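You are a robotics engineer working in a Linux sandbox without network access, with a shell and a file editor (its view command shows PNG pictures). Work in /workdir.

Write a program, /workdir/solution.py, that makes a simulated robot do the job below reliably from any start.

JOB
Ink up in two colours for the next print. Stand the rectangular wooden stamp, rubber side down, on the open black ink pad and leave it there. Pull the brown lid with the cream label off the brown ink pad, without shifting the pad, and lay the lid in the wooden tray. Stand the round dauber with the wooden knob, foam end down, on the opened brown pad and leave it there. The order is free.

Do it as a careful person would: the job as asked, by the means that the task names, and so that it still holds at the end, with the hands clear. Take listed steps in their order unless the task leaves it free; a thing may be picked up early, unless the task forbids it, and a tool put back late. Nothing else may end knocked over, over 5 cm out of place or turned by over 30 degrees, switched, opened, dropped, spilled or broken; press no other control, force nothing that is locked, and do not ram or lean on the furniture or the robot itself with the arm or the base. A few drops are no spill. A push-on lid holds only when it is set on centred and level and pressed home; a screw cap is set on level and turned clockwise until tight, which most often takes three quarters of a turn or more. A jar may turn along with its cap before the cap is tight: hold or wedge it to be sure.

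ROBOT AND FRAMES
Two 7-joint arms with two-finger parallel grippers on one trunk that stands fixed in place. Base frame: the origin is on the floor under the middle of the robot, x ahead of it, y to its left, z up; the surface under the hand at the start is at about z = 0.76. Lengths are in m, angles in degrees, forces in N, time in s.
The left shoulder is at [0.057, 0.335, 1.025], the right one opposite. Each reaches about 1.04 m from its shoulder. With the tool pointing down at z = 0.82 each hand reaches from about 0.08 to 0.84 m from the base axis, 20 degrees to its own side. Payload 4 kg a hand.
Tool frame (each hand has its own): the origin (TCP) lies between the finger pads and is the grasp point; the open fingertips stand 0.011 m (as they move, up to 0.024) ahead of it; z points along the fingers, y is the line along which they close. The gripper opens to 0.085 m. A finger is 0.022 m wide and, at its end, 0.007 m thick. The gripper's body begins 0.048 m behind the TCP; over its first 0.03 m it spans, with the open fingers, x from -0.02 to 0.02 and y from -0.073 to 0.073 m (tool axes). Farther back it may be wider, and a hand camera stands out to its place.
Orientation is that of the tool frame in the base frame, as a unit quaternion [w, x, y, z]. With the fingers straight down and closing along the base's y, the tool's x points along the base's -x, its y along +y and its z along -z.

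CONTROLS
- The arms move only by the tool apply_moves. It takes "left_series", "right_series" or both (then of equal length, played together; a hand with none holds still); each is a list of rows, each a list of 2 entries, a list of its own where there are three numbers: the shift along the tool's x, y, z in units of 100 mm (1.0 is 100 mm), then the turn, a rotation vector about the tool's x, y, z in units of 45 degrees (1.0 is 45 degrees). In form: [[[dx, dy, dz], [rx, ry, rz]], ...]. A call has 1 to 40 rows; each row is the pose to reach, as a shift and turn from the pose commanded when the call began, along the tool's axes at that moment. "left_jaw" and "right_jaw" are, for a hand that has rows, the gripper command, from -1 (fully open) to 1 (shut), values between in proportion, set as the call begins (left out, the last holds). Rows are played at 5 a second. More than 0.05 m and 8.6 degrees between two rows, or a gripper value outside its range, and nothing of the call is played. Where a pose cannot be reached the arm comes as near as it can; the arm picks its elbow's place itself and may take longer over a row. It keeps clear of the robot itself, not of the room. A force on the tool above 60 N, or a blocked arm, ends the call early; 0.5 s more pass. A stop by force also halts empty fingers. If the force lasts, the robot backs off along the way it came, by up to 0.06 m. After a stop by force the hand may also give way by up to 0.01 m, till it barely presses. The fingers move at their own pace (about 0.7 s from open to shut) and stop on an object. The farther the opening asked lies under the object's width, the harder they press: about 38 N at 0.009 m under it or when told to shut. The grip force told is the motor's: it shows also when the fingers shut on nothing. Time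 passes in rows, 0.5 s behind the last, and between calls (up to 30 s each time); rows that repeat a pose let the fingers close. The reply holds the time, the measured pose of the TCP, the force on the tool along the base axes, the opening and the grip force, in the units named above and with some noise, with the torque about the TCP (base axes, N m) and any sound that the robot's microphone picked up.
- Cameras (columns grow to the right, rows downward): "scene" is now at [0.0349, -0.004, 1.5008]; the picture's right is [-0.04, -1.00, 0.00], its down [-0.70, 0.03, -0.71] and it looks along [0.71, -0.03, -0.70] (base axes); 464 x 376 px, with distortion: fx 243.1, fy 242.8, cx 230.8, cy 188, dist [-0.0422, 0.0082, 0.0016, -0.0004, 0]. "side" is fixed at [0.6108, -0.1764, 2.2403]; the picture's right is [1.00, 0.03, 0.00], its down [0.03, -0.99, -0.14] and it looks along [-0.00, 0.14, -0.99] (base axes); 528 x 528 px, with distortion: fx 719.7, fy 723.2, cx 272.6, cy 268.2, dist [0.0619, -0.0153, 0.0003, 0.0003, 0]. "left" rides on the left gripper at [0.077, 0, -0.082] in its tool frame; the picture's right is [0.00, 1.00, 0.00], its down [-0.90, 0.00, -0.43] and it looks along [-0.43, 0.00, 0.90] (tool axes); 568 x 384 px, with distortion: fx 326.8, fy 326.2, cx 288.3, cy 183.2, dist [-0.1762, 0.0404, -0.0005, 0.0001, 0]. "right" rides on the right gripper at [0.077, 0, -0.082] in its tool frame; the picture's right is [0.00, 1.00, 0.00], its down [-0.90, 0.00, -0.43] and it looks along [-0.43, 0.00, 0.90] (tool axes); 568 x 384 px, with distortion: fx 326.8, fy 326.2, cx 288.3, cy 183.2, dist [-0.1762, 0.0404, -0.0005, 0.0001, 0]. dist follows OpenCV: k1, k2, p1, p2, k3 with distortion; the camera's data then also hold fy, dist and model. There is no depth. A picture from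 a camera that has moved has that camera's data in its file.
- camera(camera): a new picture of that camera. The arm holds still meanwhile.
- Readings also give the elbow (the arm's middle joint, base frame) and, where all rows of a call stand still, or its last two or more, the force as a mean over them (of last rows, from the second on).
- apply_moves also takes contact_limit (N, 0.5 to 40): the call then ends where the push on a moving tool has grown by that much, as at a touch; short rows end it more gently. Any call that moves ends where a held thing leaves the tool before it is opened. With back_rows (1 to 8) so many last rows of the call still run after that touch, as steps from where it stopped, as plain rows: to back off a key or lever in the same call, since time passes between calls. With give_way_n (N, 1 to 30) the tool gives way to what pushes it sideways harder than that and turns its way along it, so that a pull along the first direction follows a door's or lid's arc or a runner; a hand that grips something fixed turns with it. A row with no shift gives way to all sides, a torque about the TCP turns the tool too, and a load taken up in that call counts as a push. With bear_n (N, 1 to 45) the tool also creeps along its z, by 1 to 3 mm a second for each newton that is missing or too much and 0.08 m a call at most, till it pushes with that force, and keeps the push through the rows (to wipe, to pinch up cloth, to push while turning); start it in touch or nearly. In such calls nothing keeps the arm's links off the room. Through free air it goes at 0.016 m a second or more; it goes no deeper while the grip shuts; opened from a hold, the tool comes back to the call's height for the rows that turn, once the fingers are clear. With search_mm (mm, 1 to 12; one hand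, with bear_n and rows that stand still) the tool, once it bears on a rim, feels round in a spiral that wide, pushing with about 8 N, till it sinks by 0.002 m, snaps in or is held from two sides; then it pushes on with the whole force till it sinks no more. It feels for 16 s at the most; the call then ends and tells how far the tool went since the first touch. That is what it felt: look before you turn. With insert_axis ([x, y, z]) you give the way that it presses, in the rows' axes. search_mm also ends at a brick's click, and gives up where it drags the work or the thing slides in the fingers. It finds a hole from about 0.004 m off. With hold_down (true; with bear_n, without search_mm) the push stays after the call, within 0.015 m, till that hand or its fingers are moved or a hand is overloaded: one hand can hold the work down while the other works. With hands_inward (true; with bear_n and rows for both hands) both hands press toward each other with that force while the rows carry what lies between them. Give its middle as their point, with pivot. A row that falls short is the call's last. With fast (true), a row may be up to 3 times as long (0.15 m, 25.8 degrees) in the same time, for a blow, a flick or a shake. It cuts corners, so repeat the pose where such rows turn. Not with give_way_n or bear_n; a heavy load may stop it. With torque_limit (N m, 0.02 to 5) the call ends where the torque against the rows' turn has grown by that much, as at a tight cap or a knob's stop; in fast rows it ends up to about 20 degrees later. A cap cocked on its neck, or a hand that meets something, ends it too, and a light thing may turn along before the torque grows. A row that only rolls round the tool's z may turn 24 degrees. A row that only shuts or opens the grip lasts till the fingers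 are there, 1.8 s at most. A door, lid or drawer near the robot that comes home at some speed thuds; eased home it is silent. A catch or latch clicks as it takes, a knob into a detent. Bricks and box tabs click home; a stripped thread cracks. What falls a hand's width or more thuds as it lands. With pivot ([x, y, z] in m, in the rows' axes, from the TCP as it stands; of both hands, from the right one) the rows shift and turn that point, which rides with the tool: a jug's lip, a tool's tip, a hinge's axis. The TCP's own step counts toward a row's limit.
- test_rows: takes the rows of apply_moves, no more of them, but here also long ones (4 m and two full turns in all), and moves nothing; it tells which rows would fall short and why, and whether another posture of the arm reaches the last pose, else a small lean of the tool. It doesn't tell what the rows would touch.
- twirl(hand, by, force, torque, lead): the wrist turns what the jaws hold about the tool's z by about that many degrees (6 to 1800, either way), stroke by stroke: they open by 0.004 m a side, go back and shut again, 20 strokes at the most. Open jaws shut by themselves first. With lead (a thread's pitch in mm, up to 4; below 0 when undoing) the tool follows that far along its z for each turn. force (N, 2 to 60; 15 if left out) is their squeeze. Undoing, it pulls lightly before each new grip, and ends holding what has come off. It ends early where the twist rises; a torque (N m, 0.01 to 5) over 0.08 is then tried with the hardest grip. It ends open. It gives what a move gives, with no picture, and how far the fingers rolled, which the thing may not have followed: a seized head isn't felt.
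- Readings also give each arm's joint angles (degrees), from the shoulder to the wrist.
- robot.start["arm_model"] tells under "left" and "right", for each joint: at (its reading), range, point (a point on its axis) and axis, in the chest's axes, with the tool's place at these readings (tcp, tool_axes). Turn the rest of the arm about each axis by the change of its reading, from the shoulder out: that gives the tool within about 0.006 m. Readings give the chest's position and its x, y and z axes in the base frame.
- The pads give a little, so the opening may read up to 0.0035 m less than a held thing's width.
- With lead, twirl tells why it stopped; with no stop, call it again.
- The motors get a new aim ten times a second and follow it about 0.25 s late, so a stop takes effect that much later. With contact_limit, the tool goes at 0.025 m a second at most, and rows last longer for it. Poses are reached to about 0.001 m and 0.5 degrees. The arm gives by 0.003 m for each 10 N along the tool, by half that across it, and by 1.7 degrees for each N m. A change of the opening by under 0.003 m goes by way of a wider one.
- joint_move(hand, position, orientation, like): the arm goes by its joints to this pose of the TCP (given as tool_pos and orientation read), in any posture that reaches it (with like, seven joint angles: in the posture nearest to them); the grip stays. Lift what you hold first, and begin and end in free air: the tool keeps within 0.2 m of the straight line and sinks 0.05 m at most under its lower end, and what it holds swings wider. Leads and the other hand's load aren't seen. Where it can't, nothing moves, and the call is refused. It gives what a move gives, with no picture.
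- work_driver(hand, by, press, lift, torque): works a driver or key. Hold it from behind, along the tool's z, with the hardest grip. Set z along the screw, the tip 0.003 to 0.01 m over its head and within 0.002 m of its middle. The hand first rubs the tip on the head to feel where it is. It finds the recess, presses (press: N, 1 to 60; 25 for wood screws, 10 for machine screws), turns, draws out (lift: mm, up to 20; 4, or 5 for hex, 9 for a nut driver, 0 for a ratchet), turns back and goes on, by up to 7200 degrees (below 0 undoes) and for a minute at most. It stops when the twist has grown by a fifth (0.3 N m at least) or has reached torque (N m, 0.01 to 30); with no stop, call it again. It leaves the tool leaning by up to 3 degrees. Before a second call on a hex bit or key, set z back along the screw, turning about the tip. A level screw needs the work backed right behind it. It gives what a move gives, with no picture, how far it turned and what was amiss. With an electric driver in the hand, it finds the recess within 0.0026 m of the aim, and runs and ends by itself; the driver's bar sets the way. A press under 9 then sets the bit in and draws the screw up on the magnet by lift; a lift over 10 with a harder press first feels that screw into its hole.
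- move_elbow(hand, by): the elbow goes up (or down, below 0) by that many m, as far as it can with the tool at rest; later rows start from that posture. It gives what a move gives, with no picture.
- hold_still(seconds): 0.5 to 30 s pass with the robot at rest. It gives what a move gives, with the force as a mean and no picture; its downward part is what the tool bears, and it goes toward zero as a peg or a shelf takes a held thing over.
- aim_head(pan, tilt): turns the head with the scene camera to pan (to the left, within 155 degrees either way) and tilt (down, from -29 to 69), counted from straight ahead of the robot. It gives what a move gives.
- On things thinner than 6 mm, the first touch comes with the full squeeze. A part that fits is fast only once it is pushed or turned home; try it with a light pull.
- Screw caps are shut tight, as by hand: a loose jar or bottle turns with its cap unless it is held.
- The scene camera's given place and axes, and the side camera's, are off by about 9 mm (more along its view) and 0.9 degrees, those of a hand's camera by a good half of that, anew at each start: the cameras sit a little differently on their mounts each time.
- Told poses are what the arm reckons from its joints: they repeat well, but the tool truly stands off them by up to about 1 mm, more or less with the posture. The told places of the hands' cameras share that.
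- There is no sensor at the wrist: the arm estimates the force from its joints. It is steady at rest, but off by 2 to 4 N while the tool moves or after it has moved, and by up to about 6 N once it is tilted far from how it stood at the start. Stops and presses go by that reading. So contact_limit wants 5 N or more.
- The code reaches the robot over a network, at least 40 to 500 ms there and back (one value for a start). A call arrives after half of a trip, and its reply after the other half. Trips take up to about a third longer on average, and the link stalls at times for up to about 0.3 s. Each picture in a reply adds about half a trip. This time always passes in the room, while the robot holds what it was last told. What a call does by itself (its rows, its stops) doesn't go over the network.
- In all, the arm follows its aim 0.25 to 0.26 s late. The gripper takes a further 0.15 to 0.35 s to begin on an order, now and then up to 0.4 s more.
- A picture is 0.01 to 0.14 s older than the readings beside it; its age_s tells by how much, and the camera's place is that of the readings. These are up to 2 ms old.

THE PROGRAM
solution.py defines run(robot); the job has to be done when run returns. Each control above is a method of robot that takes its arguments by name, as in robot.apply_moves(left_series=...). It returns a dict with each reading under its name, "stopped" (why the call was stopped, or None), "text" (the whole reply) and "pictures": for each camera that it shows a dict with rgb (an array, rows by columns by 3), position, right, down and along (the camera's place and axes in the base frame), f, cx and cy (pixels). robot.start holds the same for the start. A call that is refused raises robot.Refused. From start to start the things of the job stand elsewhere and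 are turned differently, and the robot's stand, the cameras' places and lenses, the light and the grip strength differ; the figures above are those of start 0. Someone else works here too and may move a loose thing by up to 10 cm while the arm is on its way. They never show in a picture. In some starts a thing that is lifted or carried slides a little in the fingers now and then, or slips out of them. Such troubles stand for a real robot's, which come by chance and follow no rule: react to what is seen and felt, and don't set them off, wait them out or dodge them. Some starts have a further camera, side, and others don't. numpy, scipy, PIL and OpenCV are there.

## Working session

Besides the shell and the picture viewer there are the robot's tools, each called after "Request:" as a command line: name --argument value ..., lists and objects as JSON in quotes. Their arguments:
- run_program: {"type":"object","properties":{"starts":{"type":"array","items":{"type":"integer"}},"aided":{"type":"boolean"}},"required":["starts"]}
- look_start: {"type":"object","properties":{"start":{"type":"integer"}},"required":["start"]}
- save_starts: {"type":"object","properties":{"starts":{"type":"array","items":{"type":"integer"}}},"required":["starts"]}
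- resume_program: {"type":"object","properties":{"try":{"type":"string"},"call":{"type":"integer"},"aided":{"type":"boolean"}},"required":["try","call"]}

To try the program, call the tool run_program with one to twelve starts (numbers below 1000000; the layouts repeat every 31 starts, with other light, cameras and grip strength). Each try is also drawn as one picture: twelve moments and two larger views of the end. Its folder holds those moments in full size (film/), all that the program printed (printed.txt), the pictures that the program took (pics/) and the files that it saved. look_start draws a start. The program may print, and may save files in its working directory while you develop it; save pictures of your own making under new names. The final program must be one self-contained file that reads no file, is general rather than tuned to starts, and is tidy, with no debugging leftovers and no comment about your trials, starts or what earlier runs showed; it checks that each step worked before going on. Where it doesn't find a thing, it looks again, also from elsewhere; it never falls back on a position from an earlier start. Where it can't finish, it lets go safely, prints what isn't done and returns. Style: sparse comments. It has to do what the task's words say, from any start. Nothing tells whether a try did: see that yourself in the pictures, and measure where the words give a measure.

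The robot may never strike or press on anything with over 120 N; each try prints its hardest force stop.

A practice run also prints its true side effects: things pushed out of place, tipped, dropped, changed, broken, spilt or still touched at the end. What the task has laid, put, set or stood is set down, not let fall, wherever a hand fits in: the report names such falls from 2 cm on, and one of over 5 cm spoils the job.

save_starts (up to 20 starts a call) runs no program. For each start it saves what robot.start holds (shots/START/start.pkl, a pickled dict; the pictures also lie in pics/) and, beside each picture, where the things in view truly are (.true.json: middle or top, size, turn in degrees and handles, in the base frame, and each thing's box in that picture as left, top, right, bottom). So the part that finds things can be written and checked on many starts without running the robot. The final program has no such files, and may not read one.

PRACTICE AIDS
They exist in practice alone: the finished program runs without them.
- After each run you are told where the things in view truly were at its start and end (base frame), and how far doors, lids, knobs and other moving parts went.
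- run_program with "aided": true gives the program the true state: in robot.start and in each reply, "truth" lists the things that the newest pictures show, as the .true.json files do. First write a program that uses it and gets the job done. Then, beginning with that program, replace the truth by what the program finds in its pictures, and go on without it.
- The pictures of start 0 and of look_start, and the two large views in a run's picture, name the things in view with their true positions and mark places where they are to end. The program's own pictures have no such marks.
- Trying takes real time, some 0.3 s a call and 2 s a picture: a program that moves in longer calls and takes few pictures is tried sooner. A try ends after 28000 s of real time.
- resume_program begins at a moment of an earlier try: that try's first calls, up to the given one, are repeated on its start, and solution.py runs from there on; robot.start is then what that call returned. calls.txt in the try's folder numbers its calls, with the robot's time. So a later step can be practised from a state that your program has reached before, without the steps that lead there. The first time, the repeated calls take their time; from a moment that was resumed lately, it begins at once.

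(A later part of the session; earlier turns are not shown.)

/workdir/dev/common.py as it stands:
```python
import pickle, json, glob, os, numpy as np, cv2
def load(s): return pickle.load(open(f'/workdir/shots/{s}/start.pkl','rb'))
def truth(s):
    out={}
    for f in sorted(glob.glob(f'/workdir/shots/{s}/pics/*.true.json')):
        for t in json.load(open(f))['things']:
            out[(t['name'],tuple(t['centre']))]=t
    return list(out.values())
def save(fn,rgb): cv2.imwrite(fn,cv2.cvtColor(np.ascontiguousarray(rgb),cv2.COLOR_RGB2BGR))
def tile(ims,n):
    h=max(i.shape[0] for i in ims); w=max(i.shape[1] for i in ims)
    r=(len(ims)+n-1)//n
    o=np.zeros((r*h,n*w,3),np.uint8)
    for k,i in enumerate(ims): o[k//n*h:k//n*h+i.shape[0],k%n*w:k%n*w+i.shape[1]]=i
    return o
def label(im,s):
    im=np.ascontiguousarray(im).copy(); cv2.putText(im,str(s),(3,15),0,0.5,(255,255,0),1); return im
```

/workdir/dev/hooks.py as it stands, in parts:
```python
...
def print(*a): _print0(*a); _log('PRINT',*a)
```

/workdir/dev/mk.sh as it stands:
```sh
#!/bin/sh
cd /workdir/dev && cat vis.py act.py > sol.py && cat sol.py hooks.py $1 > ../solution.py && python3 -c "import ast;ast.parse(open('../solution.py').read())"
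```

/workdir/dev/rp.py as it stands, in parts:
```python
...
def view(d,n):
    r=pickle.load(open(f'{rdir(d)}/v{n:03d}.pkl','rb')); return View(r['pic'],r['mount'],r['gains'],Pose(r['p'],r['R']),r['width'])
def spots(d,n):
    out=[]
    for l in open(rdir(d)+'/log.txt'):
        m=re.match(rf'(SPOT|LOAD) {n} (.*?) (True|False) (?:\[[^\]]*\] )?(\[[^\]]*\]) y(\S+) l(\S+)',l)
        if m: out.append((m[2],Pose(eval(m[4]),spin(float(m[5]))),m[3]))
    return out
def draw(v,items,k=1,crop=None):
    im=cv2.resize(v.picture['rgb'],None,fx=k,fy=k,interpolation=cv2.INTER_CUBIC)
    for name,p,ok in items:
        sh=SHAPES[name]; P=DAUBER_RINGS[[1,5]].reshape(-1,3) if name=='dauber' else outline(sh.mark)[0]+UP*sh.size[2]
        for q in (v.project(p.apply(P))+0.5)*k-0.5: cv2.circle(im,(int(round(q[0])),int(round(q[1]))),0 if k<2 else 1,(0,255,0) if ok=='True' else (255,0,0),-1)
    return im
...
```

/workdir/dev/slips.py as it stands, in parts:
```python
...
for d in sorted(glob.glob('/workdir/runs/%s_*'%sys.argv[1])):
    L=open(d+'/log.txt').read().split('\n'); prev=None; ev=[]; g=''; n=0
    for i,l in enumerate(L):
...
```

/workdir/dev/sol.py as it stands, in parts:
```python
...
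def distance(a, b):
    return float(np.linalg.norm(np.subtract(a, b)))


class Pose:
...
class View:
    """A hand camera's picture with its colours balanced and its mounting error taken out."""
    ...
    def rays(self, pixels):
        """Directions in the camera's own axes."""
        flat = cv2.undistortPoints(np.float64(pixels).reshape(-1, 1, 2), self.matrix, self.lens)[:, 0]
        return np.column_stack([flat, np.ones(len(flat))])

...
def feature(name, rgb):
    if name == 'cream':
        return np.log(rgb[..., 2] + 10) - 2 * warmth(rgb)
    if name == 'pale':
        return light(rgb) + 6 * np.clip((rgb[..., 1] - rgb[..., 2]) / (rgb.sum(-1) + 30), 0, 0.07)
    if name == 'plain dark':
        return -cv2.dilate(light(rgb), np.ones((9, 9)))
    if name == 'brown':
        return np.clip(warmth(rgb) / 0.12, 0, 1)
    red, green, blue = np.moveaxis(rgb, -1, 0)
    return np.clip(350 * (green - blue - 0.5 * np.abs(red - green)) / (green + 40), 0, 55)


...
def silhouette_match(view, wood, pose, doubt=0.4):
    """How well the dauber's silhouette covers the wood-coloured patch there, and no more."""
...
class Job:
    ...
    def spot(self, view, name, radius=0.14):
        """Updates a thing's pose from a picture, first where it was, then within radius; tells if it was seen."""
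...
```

```bash
cd /workdir/dev; grep -E "^SPOT [0-9]+ dauber" ../runs/02[45]_*/log.txt | sed -E 's/np.float64//g; s/..\/runs\///; s/\/log.txt//' | grep -E "\[0\.[0-7][0-9]*[],]" | cut -c1-170
```

```text
024_start104:SPOT 12 dauber False None [0.31, 0.16, 0.26, 0.15, -0.0, 0.0, 0.01, 0.1, 0.05, 0.03] prepare<work<run
024_start104:SPOT 13 dauber True [0.5337, -0.3641, 0.76] y0.0 l0.0 [0.85, 0.57, 0.02, 0.49, 0.01, 0.12, 0.33, 0.51, 0.31, 0.58] prepare<work<run
024_start104:SPOT 36 dauber True [0.535, -0.3621, 0.76] y0.0 l0.0 [0.9] look_close<locate<is_placed
024_start104:SPOT 38 dauber True [0.5343, -0.3622, 0.76] y0.0 l0.0 [0.93] confirm<take<place
024_start104:SPOT 42 dauber True [0.5391, -0.0006, 0.777] y0.0 l0.0 [0.92] look_close<locate<is_placed
024_start104:SPOT 45 dauber True [0.5391, -0.0006, 0.777] y0.0 l0.0 [0.92] look_close<locate<is_placed
024_start126:SPOT 12 dauber False None [0.41, 0.2, -0.0, 0.02, 0.41, 0.33, 0.04, 0.11, 0.44, 0.17] prepare<work<run
024_start126:SPOT 13 dauber False None [0.51, 0.41, 0.36, 0.23, 0.49, 0.41, 0.0, 0.01, 0.26, 0.33] prepare<work<run
024_start126:SPOT 14 dauber False None [0.58, 0.43, 0.65, 0.54, 0.41, 0.22, 0.55, 0.52, 0.37, 0.41] prepare<work<run
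024_start126:SPOT 15 dauber False None [0.54, 0.59, 0.28, 0.21] prepare<work<run
024_start126:SPOT 16 dauber False None [0.3, 0.24, 0.41, 0.49, 0.41, 0.49, 0.07, 0.12, 0.06, 0.28] prepare<work<run
024_start126:SPOT 17 dauber True [0.7136, -0.3961, 0.76] y0.0 l0.0 [0.89, 0.34, -0.0, 0.2, 0.58, 0.56, 0.58, 0.57, -0.0, -0.0] prepare<work<run
024_start126:SPOT 34 dauber True [0.7144, -0.3957, 0.76] y0.0 l0.0 [0.91] look_close<locate<is_placed
024_start126:SPOT 36 dauber True [0.7136, -0.3963, 0.76] y0.0 l0.0 [0.94] confirm<take<place
024_start126:SPOT 40 dauber True [0.5879, -0.0504, 0.777] y0.0 l0.0 [0.91] look_close<locate<is_placed
024_start126:SPOT 43 dauber True [0.5877, -0.0501, 0.777] y0.0 l0.0 [0.91] look_close<locate<is_placed
024_start135:SPOT 13 dauber False None [0.4, 0.41, 0.42, 0.56, 0.35, 0.46, 0.02, 0.0, 0.02, 0.01] prepare<work<run
024_start135:SPOT 14 dauber True [0.5336, -0.3629, 0.76] y0.0 l0.0 [0.84, 0.54, -0.0, 0.02, 0.17, 0.18, 0.33, 0.49, 0.28, 0.3] prepare<work<run
024_start135:SPOT 37 dauber True [0.534, -0.3607, 0.76] y0.0 l0.0 [0.9] look_close<locate<is_placed
024_start135:SPOT 39 dauber True [0.5328, -0.361, 0.76] y0.0 l0.0 [0.93] confirm<take<place
024_start135:SPOT 43 dauber True [0.5407, -0.0001, 0.777] y0.0 l0.0 [0.9] look_close<locate<is_placed
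024_start135:SPOT 46 dauber True [0.5406, 0.0001, 0.777] y0.0 l0.0 [0.91] look_close<locate<is_placed
024_start17:SPOT 12 dauber False None [0.31, 0.17, 0.23, 0.59, 0.24, 0.59, -0.0, 0.13, 0.0, 0.01] prepare<work<run
024_start17:SPOT 13 dauber True [0.5393, -0.2915, 0.76] y0.0 l0.0 [0.86, 0.46, 0.03, 0.02, 0.59, 0.53, 0.01, 0.07, 0.18, 0.45] prepare<work<run
024_start17:SPOT 31 dauber True [0.5413, -0.2898, 0.76] y0.0 l0.0 [0.91] look_close<locate<is_placed
024_start17:SPOT 33 dauber True [0.5399, -0.29, 0.76] y0.0 l0.0 [0.93] confirm<take<place
024_start17:SPOT 37 dauber True [0.4914, -0.0009, 0.777] y0.0 l0.0 [0.91] look_close<locate<is_placed
024_start17:SPOT 40 dauber True [0.4915, -0.0007, 0.777] y0.0 l0.0 [0.91] look_close<locate<is_placed
024_start27:SPOT 12 dauber False None [0.45, 0.19, 0.01, 0.02, 0.01, 0.23, 0.44, 0.44, -0.0, 0.0] prepare<work<run
024_start27:SPOT 13 dauber True [0.4519, -0.2784, 0.76] y0.0 l0.0 [0.86, 0.44, 0.59, 0.42, 0.56, 0.42, 0.08, 0.37, 0.01, 0.02] prepare<work<run
024_start27:SPOT 31 dauber True [0.4525, -0.2773, 0.76] y0.0 l0.0 [0.93] look_close<locate<is_placed
024_start27:SPOT 33 dauber True [0.4525, -0.2773, 0.76] y0.0 l0.0 [0.8, 0.8, 0.6, -0.0, 0.08, -0.0, 0.05, 0.26, 0.32, 0.03, 0.01] confirm<take<place
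024_start27:SPOT 37 dauber True [0.5891, -0.0484, 0.777] y0.0 l0.0 [0.92] look_close<locate<is_placed
024_start27:SPOT 40 dauber True [0.5892, -0.0499, 0.777] y0.0 l0.0 [0.91] look_close<locate<is_placed
024_start28:SPOT 12 dauber False None [0.35, 0.63, 0.42, 0.3, 0.27, 0.61, 0.43, 0.18, -0.0, 0.02] prepare<work<run
024_start28:SPOT 13 dauber True [0.575, -0.2972, 0.76] y0.0 l0.0 [0.86, 0.48, 0.5, 0.58, 0.46, 0.51, 0.42, 0.12, 0.47, 0.4] prepare<work<run
024_start28:SPOT 31 dauber True [0.5765, -0.2969, 0.76] y0.0 l0.0 [0.9] look_close<locate<is_placed
024_start28:SPOT 33 dauber True [0.5757, -0.2973, 0.76] y0.0 l0.0 [0.93] confirm<take<place
024_start28:SPOT 37 dauber True [0.49, 0.0495, 0.777] y0.0 l0.0 [0.92] look_close<locate<is_placed
024_start28:SPOT 40 dauber True [0.4897, 0.0494, 0.777] y0.0 l0.0 [0.92] look_close<locate<is_placed
024_start29:SPOT 12 dauber True [0.5572, -0.1297, 0.76] y0.0 l0.0 [0.76, 0.74, 0.28, 0.16, -0.0, 0.16, 0.25, 0.01, -0.0, 0.0] prepare<work<run
024_start29:SPOT 31 dauber True [0.5586, -0.1282, 0.76] y0.0 l0.0 [0.9] look_close<locate<is_placed
024_start29:SPOT 33 dauber True [0.5575, -0.1281, 0.76] y0.0 l0.0 [0.92] confirm<take<place
024_start29:SPOT 37 dauber True [0.5369, 0.0474, 0.777] y0.0 l0.0 [0.91] look_close<locate<is_placed
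024_start29:SPOT 40 dauber True [0.5375, 0.0474, 0.777] y0.0 l0.0 [0.91] look_close<locate<is_placed
024_start30:SPOT 12 dauber False None [0.62, 0.68, 0.52, 0.36, 0.03, 0.02, 0.02, 0.02, -0.0, 0.0] prepare<work<run
024_start30:SPOT 13 dauber True [0.5372, -0.1512, 0.76] y0.0 l0.0 [0.85, 0.41, 0.38, 0.44, 0.28, 0.31, 0.29, 0.36, 0.4, 0.53] prepare<work<run
024_start30:SPOT 32 dauber True [0.5372, -0.1496, 0.76] y0.0 l0.0 [0.9] look_close<locate<is_placed
024_start30:SPOT 34 dauber True [0.5366, -0.1496, 0.76] y0.0 l0.0 [0.93] confirm<take<place
024_start30:SPOT 38 dauber True [0.5385, -0.0549, 0.777] y0.0 l0.0 [0.9] look_close<locate<is_placed
024_start30:SPOT 41 dauber True [0.5388, -0.0548, 0.777] y0.0 l0.0 [0.91] look_close<locate<is_placed
025_start1001:SPOT 12 dauber False None [0.26, 0.18, 0.29, 0.15, -0.0, 0.0, 0.04, 0.02, 0.01, 0.02] prepare<work<run
025_start1001:SPOT 13 dauber True [0.6484, -0.1732, 0.76] y0.0 l0.0 [0.87, 0.55, 0.01, 0.08, 0.3, 0.23, 0.06, 0.2, 0.01, 0.01] prepare<work<run
025_start1001:SPOT 31 dauber True [0.6489, -0.1719, 0.76] y0.0 l0.0 [0.89] look_close<locate<is_placed
025_start1001:SPOT 33 dauber True [0.6489, -0.1719, 0.76] y0.0 l0.0 [0.66, 0.65, 0.5, 0.66, 0.48] confirm<take<place
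025_start1001:SPOT 37 dauber True [0.5392, -0.0009, 0.777] y0.0 l0.0 [0.92] look_close<locate<is_placed
025_start1001:SPOT 40 dauber True [0.5392, -0.0006, 0.777] y0.0 l0.0 [0.92] look_close<locate<is_placed
025_start10334:SPOT 12 dauber False None [0.0, 0.38, 0.01, 0.01, 0.01, 0.0, -0.0, 0.39, -0.0, 0.0] prepare<work<run
025_start10334:SPOT 13 dauber True [0.5353, -0.3636, 0.76] y0.0 l0.0 [0.86, 0.58, 0.27, 0.23, 0.08, 0.1, 0.26, 0.12, 0.02, 0.02] prepare<work<run
025_start10334:SPOT 36 dauber True [0.5358, -0.3626, 0.76] y0.0 l0.0 [0.91] look_close<locate<is_placed
025_start10334:SPOT 38 dauber True [0.5353, -0.3623, 0.76] y0.0 l0.0 [0.93] confirm<take<place
025_start10334:SPOT 42 dauber True [0.5395, -0.0007, 0.777] y0.0 l0.0 [0.91] look_close<locate<is_placed
025_start10334:SPOT 45 dauber True [0.5395, -0.0008, 0.777] y0.0 l0.0 [0.9] look_close<locate<is_placed
025_start11371:SPOT 13 dauber True [0.3933, -0.2493, 0.76] y0.0 l0.0 [0.82, 0.44, 0.6, 0.47, 0.31, 0.55, 0.02, 0.02, 0.32, 0.4] prepare<work<run
025_start11371:SPOT 32 dauber True [0.3966, -0.2485, 0.76] y0.0 l0.0 [0.9] look_close<locate<is_placed
025_start11371:SPOT 34 dauber True [0.3966, -0.2485, 0.76] y0.0 l0.0 [0.76, 0.76, 0.51, 0.4, 0.58, -0.0, 0.04, 0.31, 0.32, -0.0, 0.21] confirm<take<place
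025_start11371:SPOT 38 dauber True [0.5394, -0.0483, 0.777] y0.0 l0.0 [0.92] look_close<locate<is_placed
025_start11371:SPOT 41 dauber True [0.5391, -0.0485, 0.777] y0.0 l0.0 [0.92] look_close<locate<is_placed
025_start12408:SPOT 12 dauber False None [0.39, 0.17, -0.0, -0.0, 0.12, 0.28, 0.41, 0.57, 0.32, 0.16] prepare<work<run
025_start12408:SPOT 13 dauber True [0.4546, -0.2221, 0.76] y0.0 l0.0 [0.86, 0.36, 0.02, 0.03, 0.51, 0.37, 0.58, 0.44, 0.57, 0.54] prepare<work<run
025_start12408:SPOT 41 dauber True [0.4553, -0.2212, 0.76] y0.0 l0.0 [0.91] look_close<locate<is_placed
025_start12408:SPOT 43 dauber True [0.4553, -0.2212, 0.76] y0.0 l0.0 [0.74, 0.73, 0.55, 0.44, 0.47, -0.0, 0.42, -0.0, 0.04, 0.24, 0.29] confirm<take<place
025_start12408:SPOT 47 dauber True [0.588, -0.0023, 0.777] y0.0 l0.0 [0.91] look_close<locate<is_placed
025_start12408:SPOT 50 dauber True [0.5877, -0.002, 0.777] y0.0 l0.0 [0.91] look_close<locate<is_placed
025_start2038:SPOT 12 dauber False None [0.4, 0.38, -0.0, 0.0, 0.02, 0.02, 0.02, 0.02, 0.28, 0.47] prepare<work<run
025_start2038:SPOT 13 dauber True [0.4845, -0.2462, 0.76] y0.0 l0.0 [0.86, 0.38, 0.41, 0.51, 0.08, 0.09, 0.02, 0.33, 0.02, 0.02] prepare<work<run
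025_start2038:SPOT 31 dauber True [0.4846, -0.2456, 0.76] y0.0 l0.0 [0.9] look_close<locate<is_placed
025_start2038:SPOT 33 dauber True [0.4835, -0.2456, 0.76] y0.0 l0.0 [0.93] confirm<take<place
025_start2038:SPOT 37 dauber True [0.5404, 0.0504, 0.777] y0.0 l0.0 [0.89] look_close<locate<is_placed
025_start2038:SPOT 40 dauber True [0.5404, 0.0506, 0.777] y0.0 l0.0 [0.89] look_close<locate<is_placed
025_start3075:SPOT 12 dauber False None [0.56, 0.45, 0.44, 0.37, -0.0, 0.03, 0.27, 0.38, 0.43, 0.26] prepare<work<run
025_start3075:SPOT 13 dauber True [0.6089, -0.4262, 0.76] y0.0 l0.0 [0.83, 0.65, 0.83, 0.74, 0.21, 0.06, 0.53, 0.46, 0.35, 0.37] prepare<work<run
025_start3075:SPOT 35 dauber True [0.61, -0.4251, 0.76] y0.0 l0.0 [0.89] look_close<locate<is_placed
025_start3075:SPOT 37 dauber True [0.6084, -0.4248, 0.76] y0.0 l0.0 [0.93] confirm<take<place
025_start3075:SPOT 39 dauber True [0.6002, -0.3534, 0.76] y0.0 l0.0 [-0.0, 0.9, 0.57] look_close<locate<is_placed
025_start3075:SPOT 40 dauber True [0.6002, -0.3533, 0.76] y0.0 l0.0 [0.89] look_close<locate<is_placed
025_start3075:SPOT 42 dauber True [0.5992, -0.3532, 0.76] y0.0 l0.0 [0.93] confirm<take<place
025_start3075:SPOT 46 dauber True [0.5903, -0.0481, 0.777] y0.0 l0.0 [0.89] look_close<locate<is_placed
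025_start3075:SPOT 49 dauber True [0.5897, -0.0492, 0.777] y0.0 l0.0 [0.88] look_close<locate<is_placed
025_start4112:SPOT 12 dauber False None [0.38, 0.35, 0.55, 0.46, -0.0, 0.18, -0.0, 0.0, 0.32, 0.23] prepare<work<run
025_start4112:SPOT 13 dauber True [0.674, -0.3618, 0.76] y0.0 l0.0 [0.84, 0.63, 0.85, 0.73, -0.0, 0.02, 0.5, 0.47, 0.41, 0.54] prepare<work<run
025_start4112:SPOT 31 dauber True [0.6761, -0.3616, 0.76] y0.0 l0.0 [0.9] look_close<locate<is_placed
025_start4112:SPOT 33 dauber True [0.6754, -0.3613, 0.76] y0.0 l0.0 [0.93] confirm<take<place
025_start4112:SPOT 37 dauber True [0.5381, 0.0008, 0.777] y0.0 l0.0 [0.92] look_close<locate<is_placed
025_start4112:SPOT 40 dauber True [0.5383, 0.0006, 0.777] y0.0 l0.0 [0.92] look_close<locate<is_placed
025_start5149:SPOT 12 dauber False None [0.43, 0.2, 0.51, 0.5, 0.37, 0.16, -0.0, 0.02, 0.3, 0.17] prepare<work<run
025_start5149:SPOT 13 dauber True [0.5358, -0.424, 0.76] y0.0 l0.0 [0.85, 0.64, 0.85, 0.72, 0.0, 0.1, 0.46, 0.19, 0.39, 0.02] prepare<work<run
025_start5149:SPOT 32 dauber True [0.5369, -0.4234, 0.76] y0.0 l0.0 [0.92] look_close<locate<is_placed
025_start5149:SPOT 34 dauber True [0.5358, -0.4232, 0.76] y0.0 l0.0 [0.94] confirm<take<place
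025_start5149:SPOT 36 dauber True [0.5338, -0.4153, 0.76] y0.0 l0.0 [0.91] look_close<locate<is_placed
025_start5149:SPOT 38 dauber True [0.5328, -0.4153, 0.76] y0.0 l0.0 [0.93] confirm<take<place
025_start5149:SPOT 42 dauber True [0.5897, -0.0471, 0.777] y0.0 l0.0 [0.92] look_close<locate<is_placed
025_start5149:SPOT 45 dauber True [0.5888, -0.048, 0.777] y0.0 l0.0 [0.92] look_close<locate<is_placed
025_start6186:SPOT 12 dauber False None [0.49, 0.58, -0.0, -0.0, 0.53, 0.44, -0.0, 0.0, -0.0, 0.02] prepare<work<run
025_start6186:SPOT 13 dauber True [0.5412, -0.2898, 0.76] y0.0 l0.0 [0.86, 0.45, 0.0, 0.0, 0.0, 0.26, 0.51, 0.39, -0.0, 0.02] prepare<work<run
025_start6186:SPOT 31 dauber True [0.5413, -0.2885, 0.76] y0.0 l0.0 [0.91] look_close<locate<is_placed
025_start6186:SPOT 33 dauber True [0.541, -0.2883, 0.76] y0.0 l0.0 [0.94] confirm<take<place
025_start6186:SPOT 37 dauber True [0.4906, 0.0005, 0.777] y0.0 l0.0 [0.9] look_close<locate<is_placed
025_start6186:SPOT 40 dauber True [0.4904, 0.0005, 0.777] y0.0 l0.0 [0.9] look_close<locate<is_placed
025_start7223:SPOT 12 dauber False None [0.42, 0.19, 0.0, 0.01, 0.39, 0.24, 0.0, 0.0, 0.0, 0.0] prepare<work<run
025_start7223:SPOT 13 dauber True [0.4813, -0.3303, 0.76] y0.0 l0.0 [0.86, 0.51, 0.37, 0.09, 0.42, 0.17, 0.0, 0.04, 0.06, 0.15] prepare<work<run
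025_start7223:SPOT 32 dauber True [0.4824, -0.3285, 0.76] y0.0 l0.0 [0.9] look_close<locate<is_placed
025_start7223:SPOT 34 dauber True [0.4818, -0.3284, 0.76] y0.0 l0.0 [0.91] confirm<take<place
025_start7223:SPOT 38 dauber True [0.5896, 0.001, 0.777] y0.0 l0.0 [0.9] look_close<locate<is_placed
025_start7223:SPOT 41 dauber True [0.5891, 0.0009, 0.777] y0.0 l0.0 [0.9] look_close<locate<is_placed
025_start8260:SPOT 12 dauber False None [0.15, 0.18, 0.43, 0.58, -0.0, 0.0, 0.0, 0.0, 0.0, 0.01] prepare<work<run
025_start8260:SPOT 13 dauber True [0.4023, -0.2639, 0.76] y0.0 l0.0 [0.77, 0.43, 0.34, 0.54, -0.0, 0.02, 0.01, 0.02, 0.32, 0.44] prepare<work<run
025_start8260:SPOT 31 dauber True [0.4014, -0.2622, 0.76] y0.0 l0.0 [0.9] look_close<locate<is_placed
025_start8260:SPOT 33 dauber True [0.4014, -0.2622, 0.76] y0.0 l0.0 [0.79, 0.79, 0.52, 0.34, 0.54, 0.28, 0.29, -0.0, 0.01, -0.0, 0.21] confirm<take<place
025_start8260:SPOT 37 dauber True [0.5364, -0.0029, 0.777] y0.0 l0.0 [0.88] look_close<locate<is_placed
025_start8260:SPOT 40 dauber True [0.5372, -0.0029, 0.777] y0.0 l0.0 [0.89] look_close<locate<is_placed
025_start9297:SPOT 12 dauber False None [0.45, 0.63, 0.1, 0.02, 0.22, 0.34, 0.0, 0.01, -0.0, 0.02] prepare<work<run
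025_start9297:SPOT 13 dauber True [0.5744, -0.2988, 0.76] y0.0 l0.0 [0.86, 0.49, 0.5, 0.58, 0.47, 0.57, 0.54, 0.36, 0.0, 0.0] prepare<work<run
025_start9297:SPOT 33 dauber True [0.5763, -0.2976, 0.76] y0.0 l0.0 [0.9] look_close<locate<is_placed
025_start9297:SPOT 35 dauber True [0.5754, -0.2976, 0.76] y0.0 l0.0 [0.93] confirm<take<place
025_start9297:SPOT 39 dauber True [0.4874, 0.05, 0.777] y0.0 l0.0 [0.91] look_close<locate<is_placed
025_start9297:SPOT 42 dauber True [0.4876, 0.0499, 0.777] y0.0 l0.0 [0.9] look_close<locate<is_placed
```

```bash
cd /workdir/dev; cat > q1.py <<'P'
from rp import *
ims=[];ft=[]
for d,n in (('025_start1001',33),('025_start12408',43),('025_start11371',34),('025_start8260',33)):
    v=view(d,n); im=draw(v,spots(d,n))[60:340,140:440]; ims.append(label(im.copy(),d)); w=feature('wood',v.rgb)[60:340,140:440]
    ft.append(np.uint8(np.dstack([w*4.6]*3)))
save('sheet.png',tile(ims+ft,4))
P
python3 q1.py
```

```text
(no output)
```

View /workdir/dev/sheet.png

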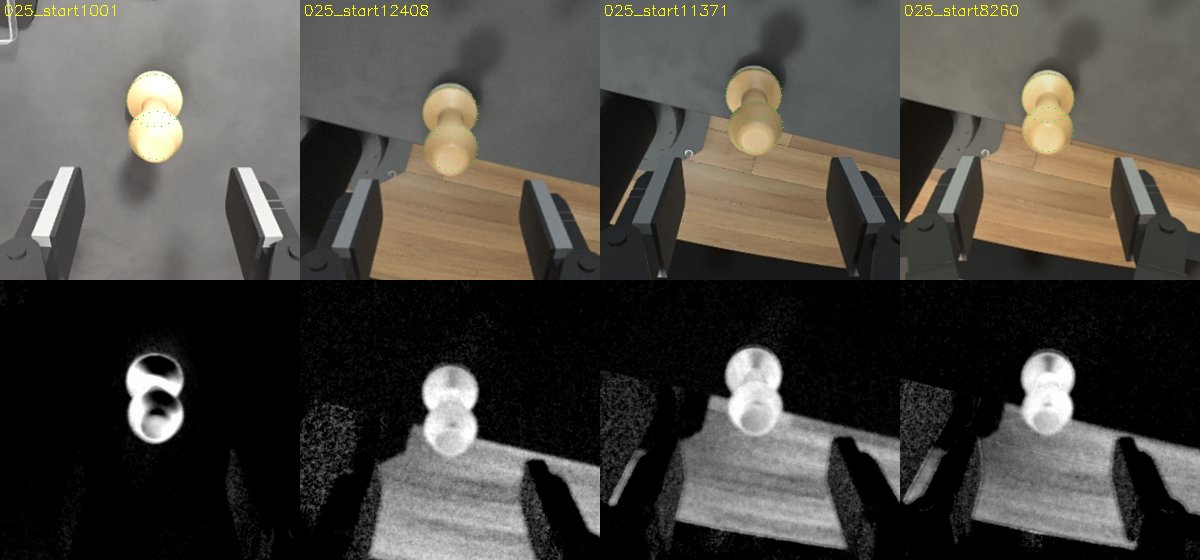

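```bash
cd /workdir/dev; cp vis.py vis_v3.py; cp sol.py sol_old.py; python3 - <<'P'
s=open('vis.py').read()
s=s.replace('''    return np.clip(350 * (green - blue - 0.5 * np.abs(red - green)) / (green + 40), 0, 55)
''','''    wood = np.clip(350 * (green - blue - 0.5 * np.abs(red - green)) / (green + 40), 0, 55)
    glare = rgb.mean(-1) > 215  # Glare has no colour; it counts as wood where wood surrounds it.
    return np.where(glare, cv2.morphologyEx(wood, cv2.MORPH_CLOSE, np.ones((31, 31))), wood)
''')
open('vis.py','w').write(s)
P
./mk.sh; cat > q2.py <<'P'
from rp import *
import sol_old as O, sol as N, json
rows=[]
for d in sorted(glob.glob('/workdir/runs/0[12][0-9]_*')):
    if int(d.split('/')[-1][:3])<17: continue
    for l in open(d+'/log.txt'):
        m=re.match(r'(SPOT|LOAD) (\d+) dauber True (?:\[[^\]]*\] )?(\[[^\]]*\]) y(\S+) l(\S+) \[[^\]]*\] ?(\w*)',l)
        if not m or float(m[5])>3 or m[6] in('prepare','locate'): continue
        try: v=view(d.split('/')[-1],int(m[2]))
        except Exception as e: continue
        p=Pose(eval(m[3])); db=0 if m[1]=='LOAD' else 0.4
        a=O.silhouette_match(v,O.feature('wood',v.rgb),p,db); b=N.silhouette_match(v,N.feature('wood',v.rgb),p,db)
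        rows.append((round(a,2),round(b,2),d.split('/')[-1],m[2],m[6] or 'load'))
print(len(rows)); 
for r in sorted(rows)[:14]: print(r)
print('worse',[r for r in rows if r[1]<r[0]-0.02][:8]); print('lowest new',sorted(rows,key=lambda r:r[1])[:6])
out=[]
for s in range(31):
    T={}
    for f in glob.glob(f'/workdir/shots/{s}/**/*.true.json',recursive=True):
        j=json.load(open(f))
        for x in (j if isinstance(j,list) else j.get('things',[])): T[x['name']]=x.get('centre')
    if 'ink dauber' in T and 'sepia ink pad' in T: out.append((round(T['ink dauber'][0]-(T['sepia ink pad'][0]-0.2),3),s))
print(sorted(out)[:6],len(out))
P
python3 q2.py
```

```text
450
(0.65, 0.89, '025_start1001', '33', 'confirm')
(0.71, 0.71, '025_start11371', '34', 'confirm')
(0.72, 0.72, '025_start12408', '43', 'confirm')
(0.73, 0.92, '025_start1001', '34', 'load')
(0.75, 0.75, '023_start26', '119', 'load')
(0.75, 0.75, '026_start7', '45', 'load')
(0.75, 0.76, '024_start27', '33', 'confirm')
(0.76, 0.74, '026_start7', '44', 'load')
(0.76, 0.75, '026_start7', '43', 'load')
(0.76, 0.78, '025_start8260', '33', 'confirm')
(0.78, 0.78, '017_start15', '42', 'confirm')
(0.79, 0.79, '025_start11371', '35', 'load')
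(0.79, 0.93, '026_start9', '59', 'confirm')
(0.8, 0.8, '024_start27', '34', 'load')
worse []
lowest new [(0.71, 0.71, '025_start11371', '34', 'confirm'), (0.72, 0.72, '025_start12408', '43', 'confirm'), (0.76, 0.74, '026_start7', '44', 'load'), (0.75, 0.75, '023_start26', '119', 'load'), (0.76, 0.75, '026_start7', '43', 'load'), (0.75, 0.75, '026_start7', '45', 'load')]
[(0.056, 25), (0.062, 14), (0.062, 27), (0.065, 8), (0.075, 15), (0.091, 0)] 31
```

```bash
cd /workdir/dev; cat > q3.py <<'P'
from rp import *
import sol_old as O, sol as N
from multiprocessing import Pool
def one(a):
    d,n=a; v=view(d,n); res=[]
    for M in (O,N):
        j=M.Job.__new__(M.Job); j.things={}
        vv=M.View.__new__(M.View); vv.__dict__=v.__dict__
        ok=j.spot(vv,'dauber',0.33); res.append(np.round(j.things['dauber'].p,3).tolist() if ok else None)
    return d,n,res
jobs=[]
for d in sorted(glob.glob('/workdir/runs/02[456]_*')):
    for l in open(d+'/log.txt'):
        m=re.match(r'SPOT (\d+) (stamp|black pad|dauber) .*prepare',l)
        if m and (d.split('/')[-1],int(m[1])) not in jobs: jobs.append((d.split('/')[-1],int(m[1])))
print(len(jobs))
with Pool(2) as p: R=p.map(one,jobs)
print(sum(r[2][0] is not None for r in R),sum(r[2][1] is not None for r in R))
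for d,n,(a,b) in R:
    if (a is None)!=(b is None) or (a and distance(a,b)>0.003): print(d,n,a,b)
P
time python3 q3.py; python3 -m pyflakes sol.py 2>&1 | head; awk 'length>120{print FILENAME": "FNR": "length}' sol.py; grep -n "#" sol.py | grep -v "# ---" | cut -c1-150
```

```text
101
28 28
python3.13: No module named pyflakes
111:# A thing's frame lies in the middle of its foot, x along its length.
112:# mark: half length, half width and corner radius of the outline that is fitted to the picture.
113:# levels: the outline's height, and its height on a side that faces the camera.
114:# bands: (from, to, weight) by distance from that outline, for the first rough search.
133:               (0.05, 0.0115), (0.057, 0.013), (0.066, 0.0095), (0.07, 0.0055)]  # height, radius
138:# How far a fit may move a pose: shifts (m) and turns (rad).
247:    glare = rgb.mean(-1) > 215  # Glare has no colour; it counts as wood where wood surrounds it.
324:    # A hidden stretch counts half as much as the stretches in view do.
655:            (0.42, 0.1, 0.3), (0.88, 0.2, 0.28), (0.62, 0.3, 0.26)]  # x, y to the hand's own side, distance
661:Grip = namedtuple('Grip', 'pose width opening cost')  # pose: the tool in the thing's frame
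662:Load = namedtuple('Load', 'name held width origin')  # held: the thing in the tool's frame
686:    # The fingertips stay well above the paper under the stamp, which they would pinch up.
948:            # The two grips lie side by side, or the pull would tip the pad.
1056:            return True  # It can't be seen with this grip; the touch will tell.
1070:        by_touch = name == 'lid' or self.attempts[name] > 0  # The load may hide what it goes on.
1122:        if holder.squeeze > 1.2 * self.hold_force:  # The fingers touch the lid too, and must let it slide.
1241:                if isinstance(trouble, Missing):  # A search of the whole desk counts as three attempts.
1264:        except Exception as trouble:  # Whatever stopped the work, the hands still let go and withdraw.
real	1m1.608s
user	1m51.955s
sys	0m5.915s
```

```bash
cd /workdir/dev; python3 - <<'P'
import ast,re,collections
src=open('sol.py').read(); t=ast.parse(src)
names=collections.Counter(re.findall(r'[A-Za-z_]\w*',src))
for n in ast.walk(t):
    if isinstance(n,(ast.FunctionDef,ast.ClassDef)) and names[n.name]<2 and not n.name.startswith('__'): print('unused def',n.name)
    if isinstance(n,(ast.Import,ast.ImportFrom)):
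        for a in n.names:
            if names[a.asname or a.name]<2: print('unused import',a.name)
    if isinstance(n,ast.FunctionDef):
        st={x.id for x in ast.walk(n) if isinstance(x,ast.Name) and isinstance(x.ctx,ast.Store)}|{a.arg for a in n.args.args}
        ld={x.id for x in ast.walk(n) if isinstance(x,ast.Name) and isinstance(x.ctx,ast.Load)}
        if st-ld-{'_','self'}: print(n.name,st-ld-{'_','self'})
for n in t.body:
    if isinstance(n,ast.Assign):
        for x in n.targets:
            if isinstance(x,ast.Name) and names[x.id]<2: print('unused const',x.id)
print(re.findall(r'open\(|pickle|truth|import os',src))
P
cp sol.py ../solution.py; wc -l ../solution.py; md5sum ../solution.py
```

```text
unused def run
[]
1267 ../solution.py
fb4fa83b9276efe28bc56767ce345beb  ../solution.py
```

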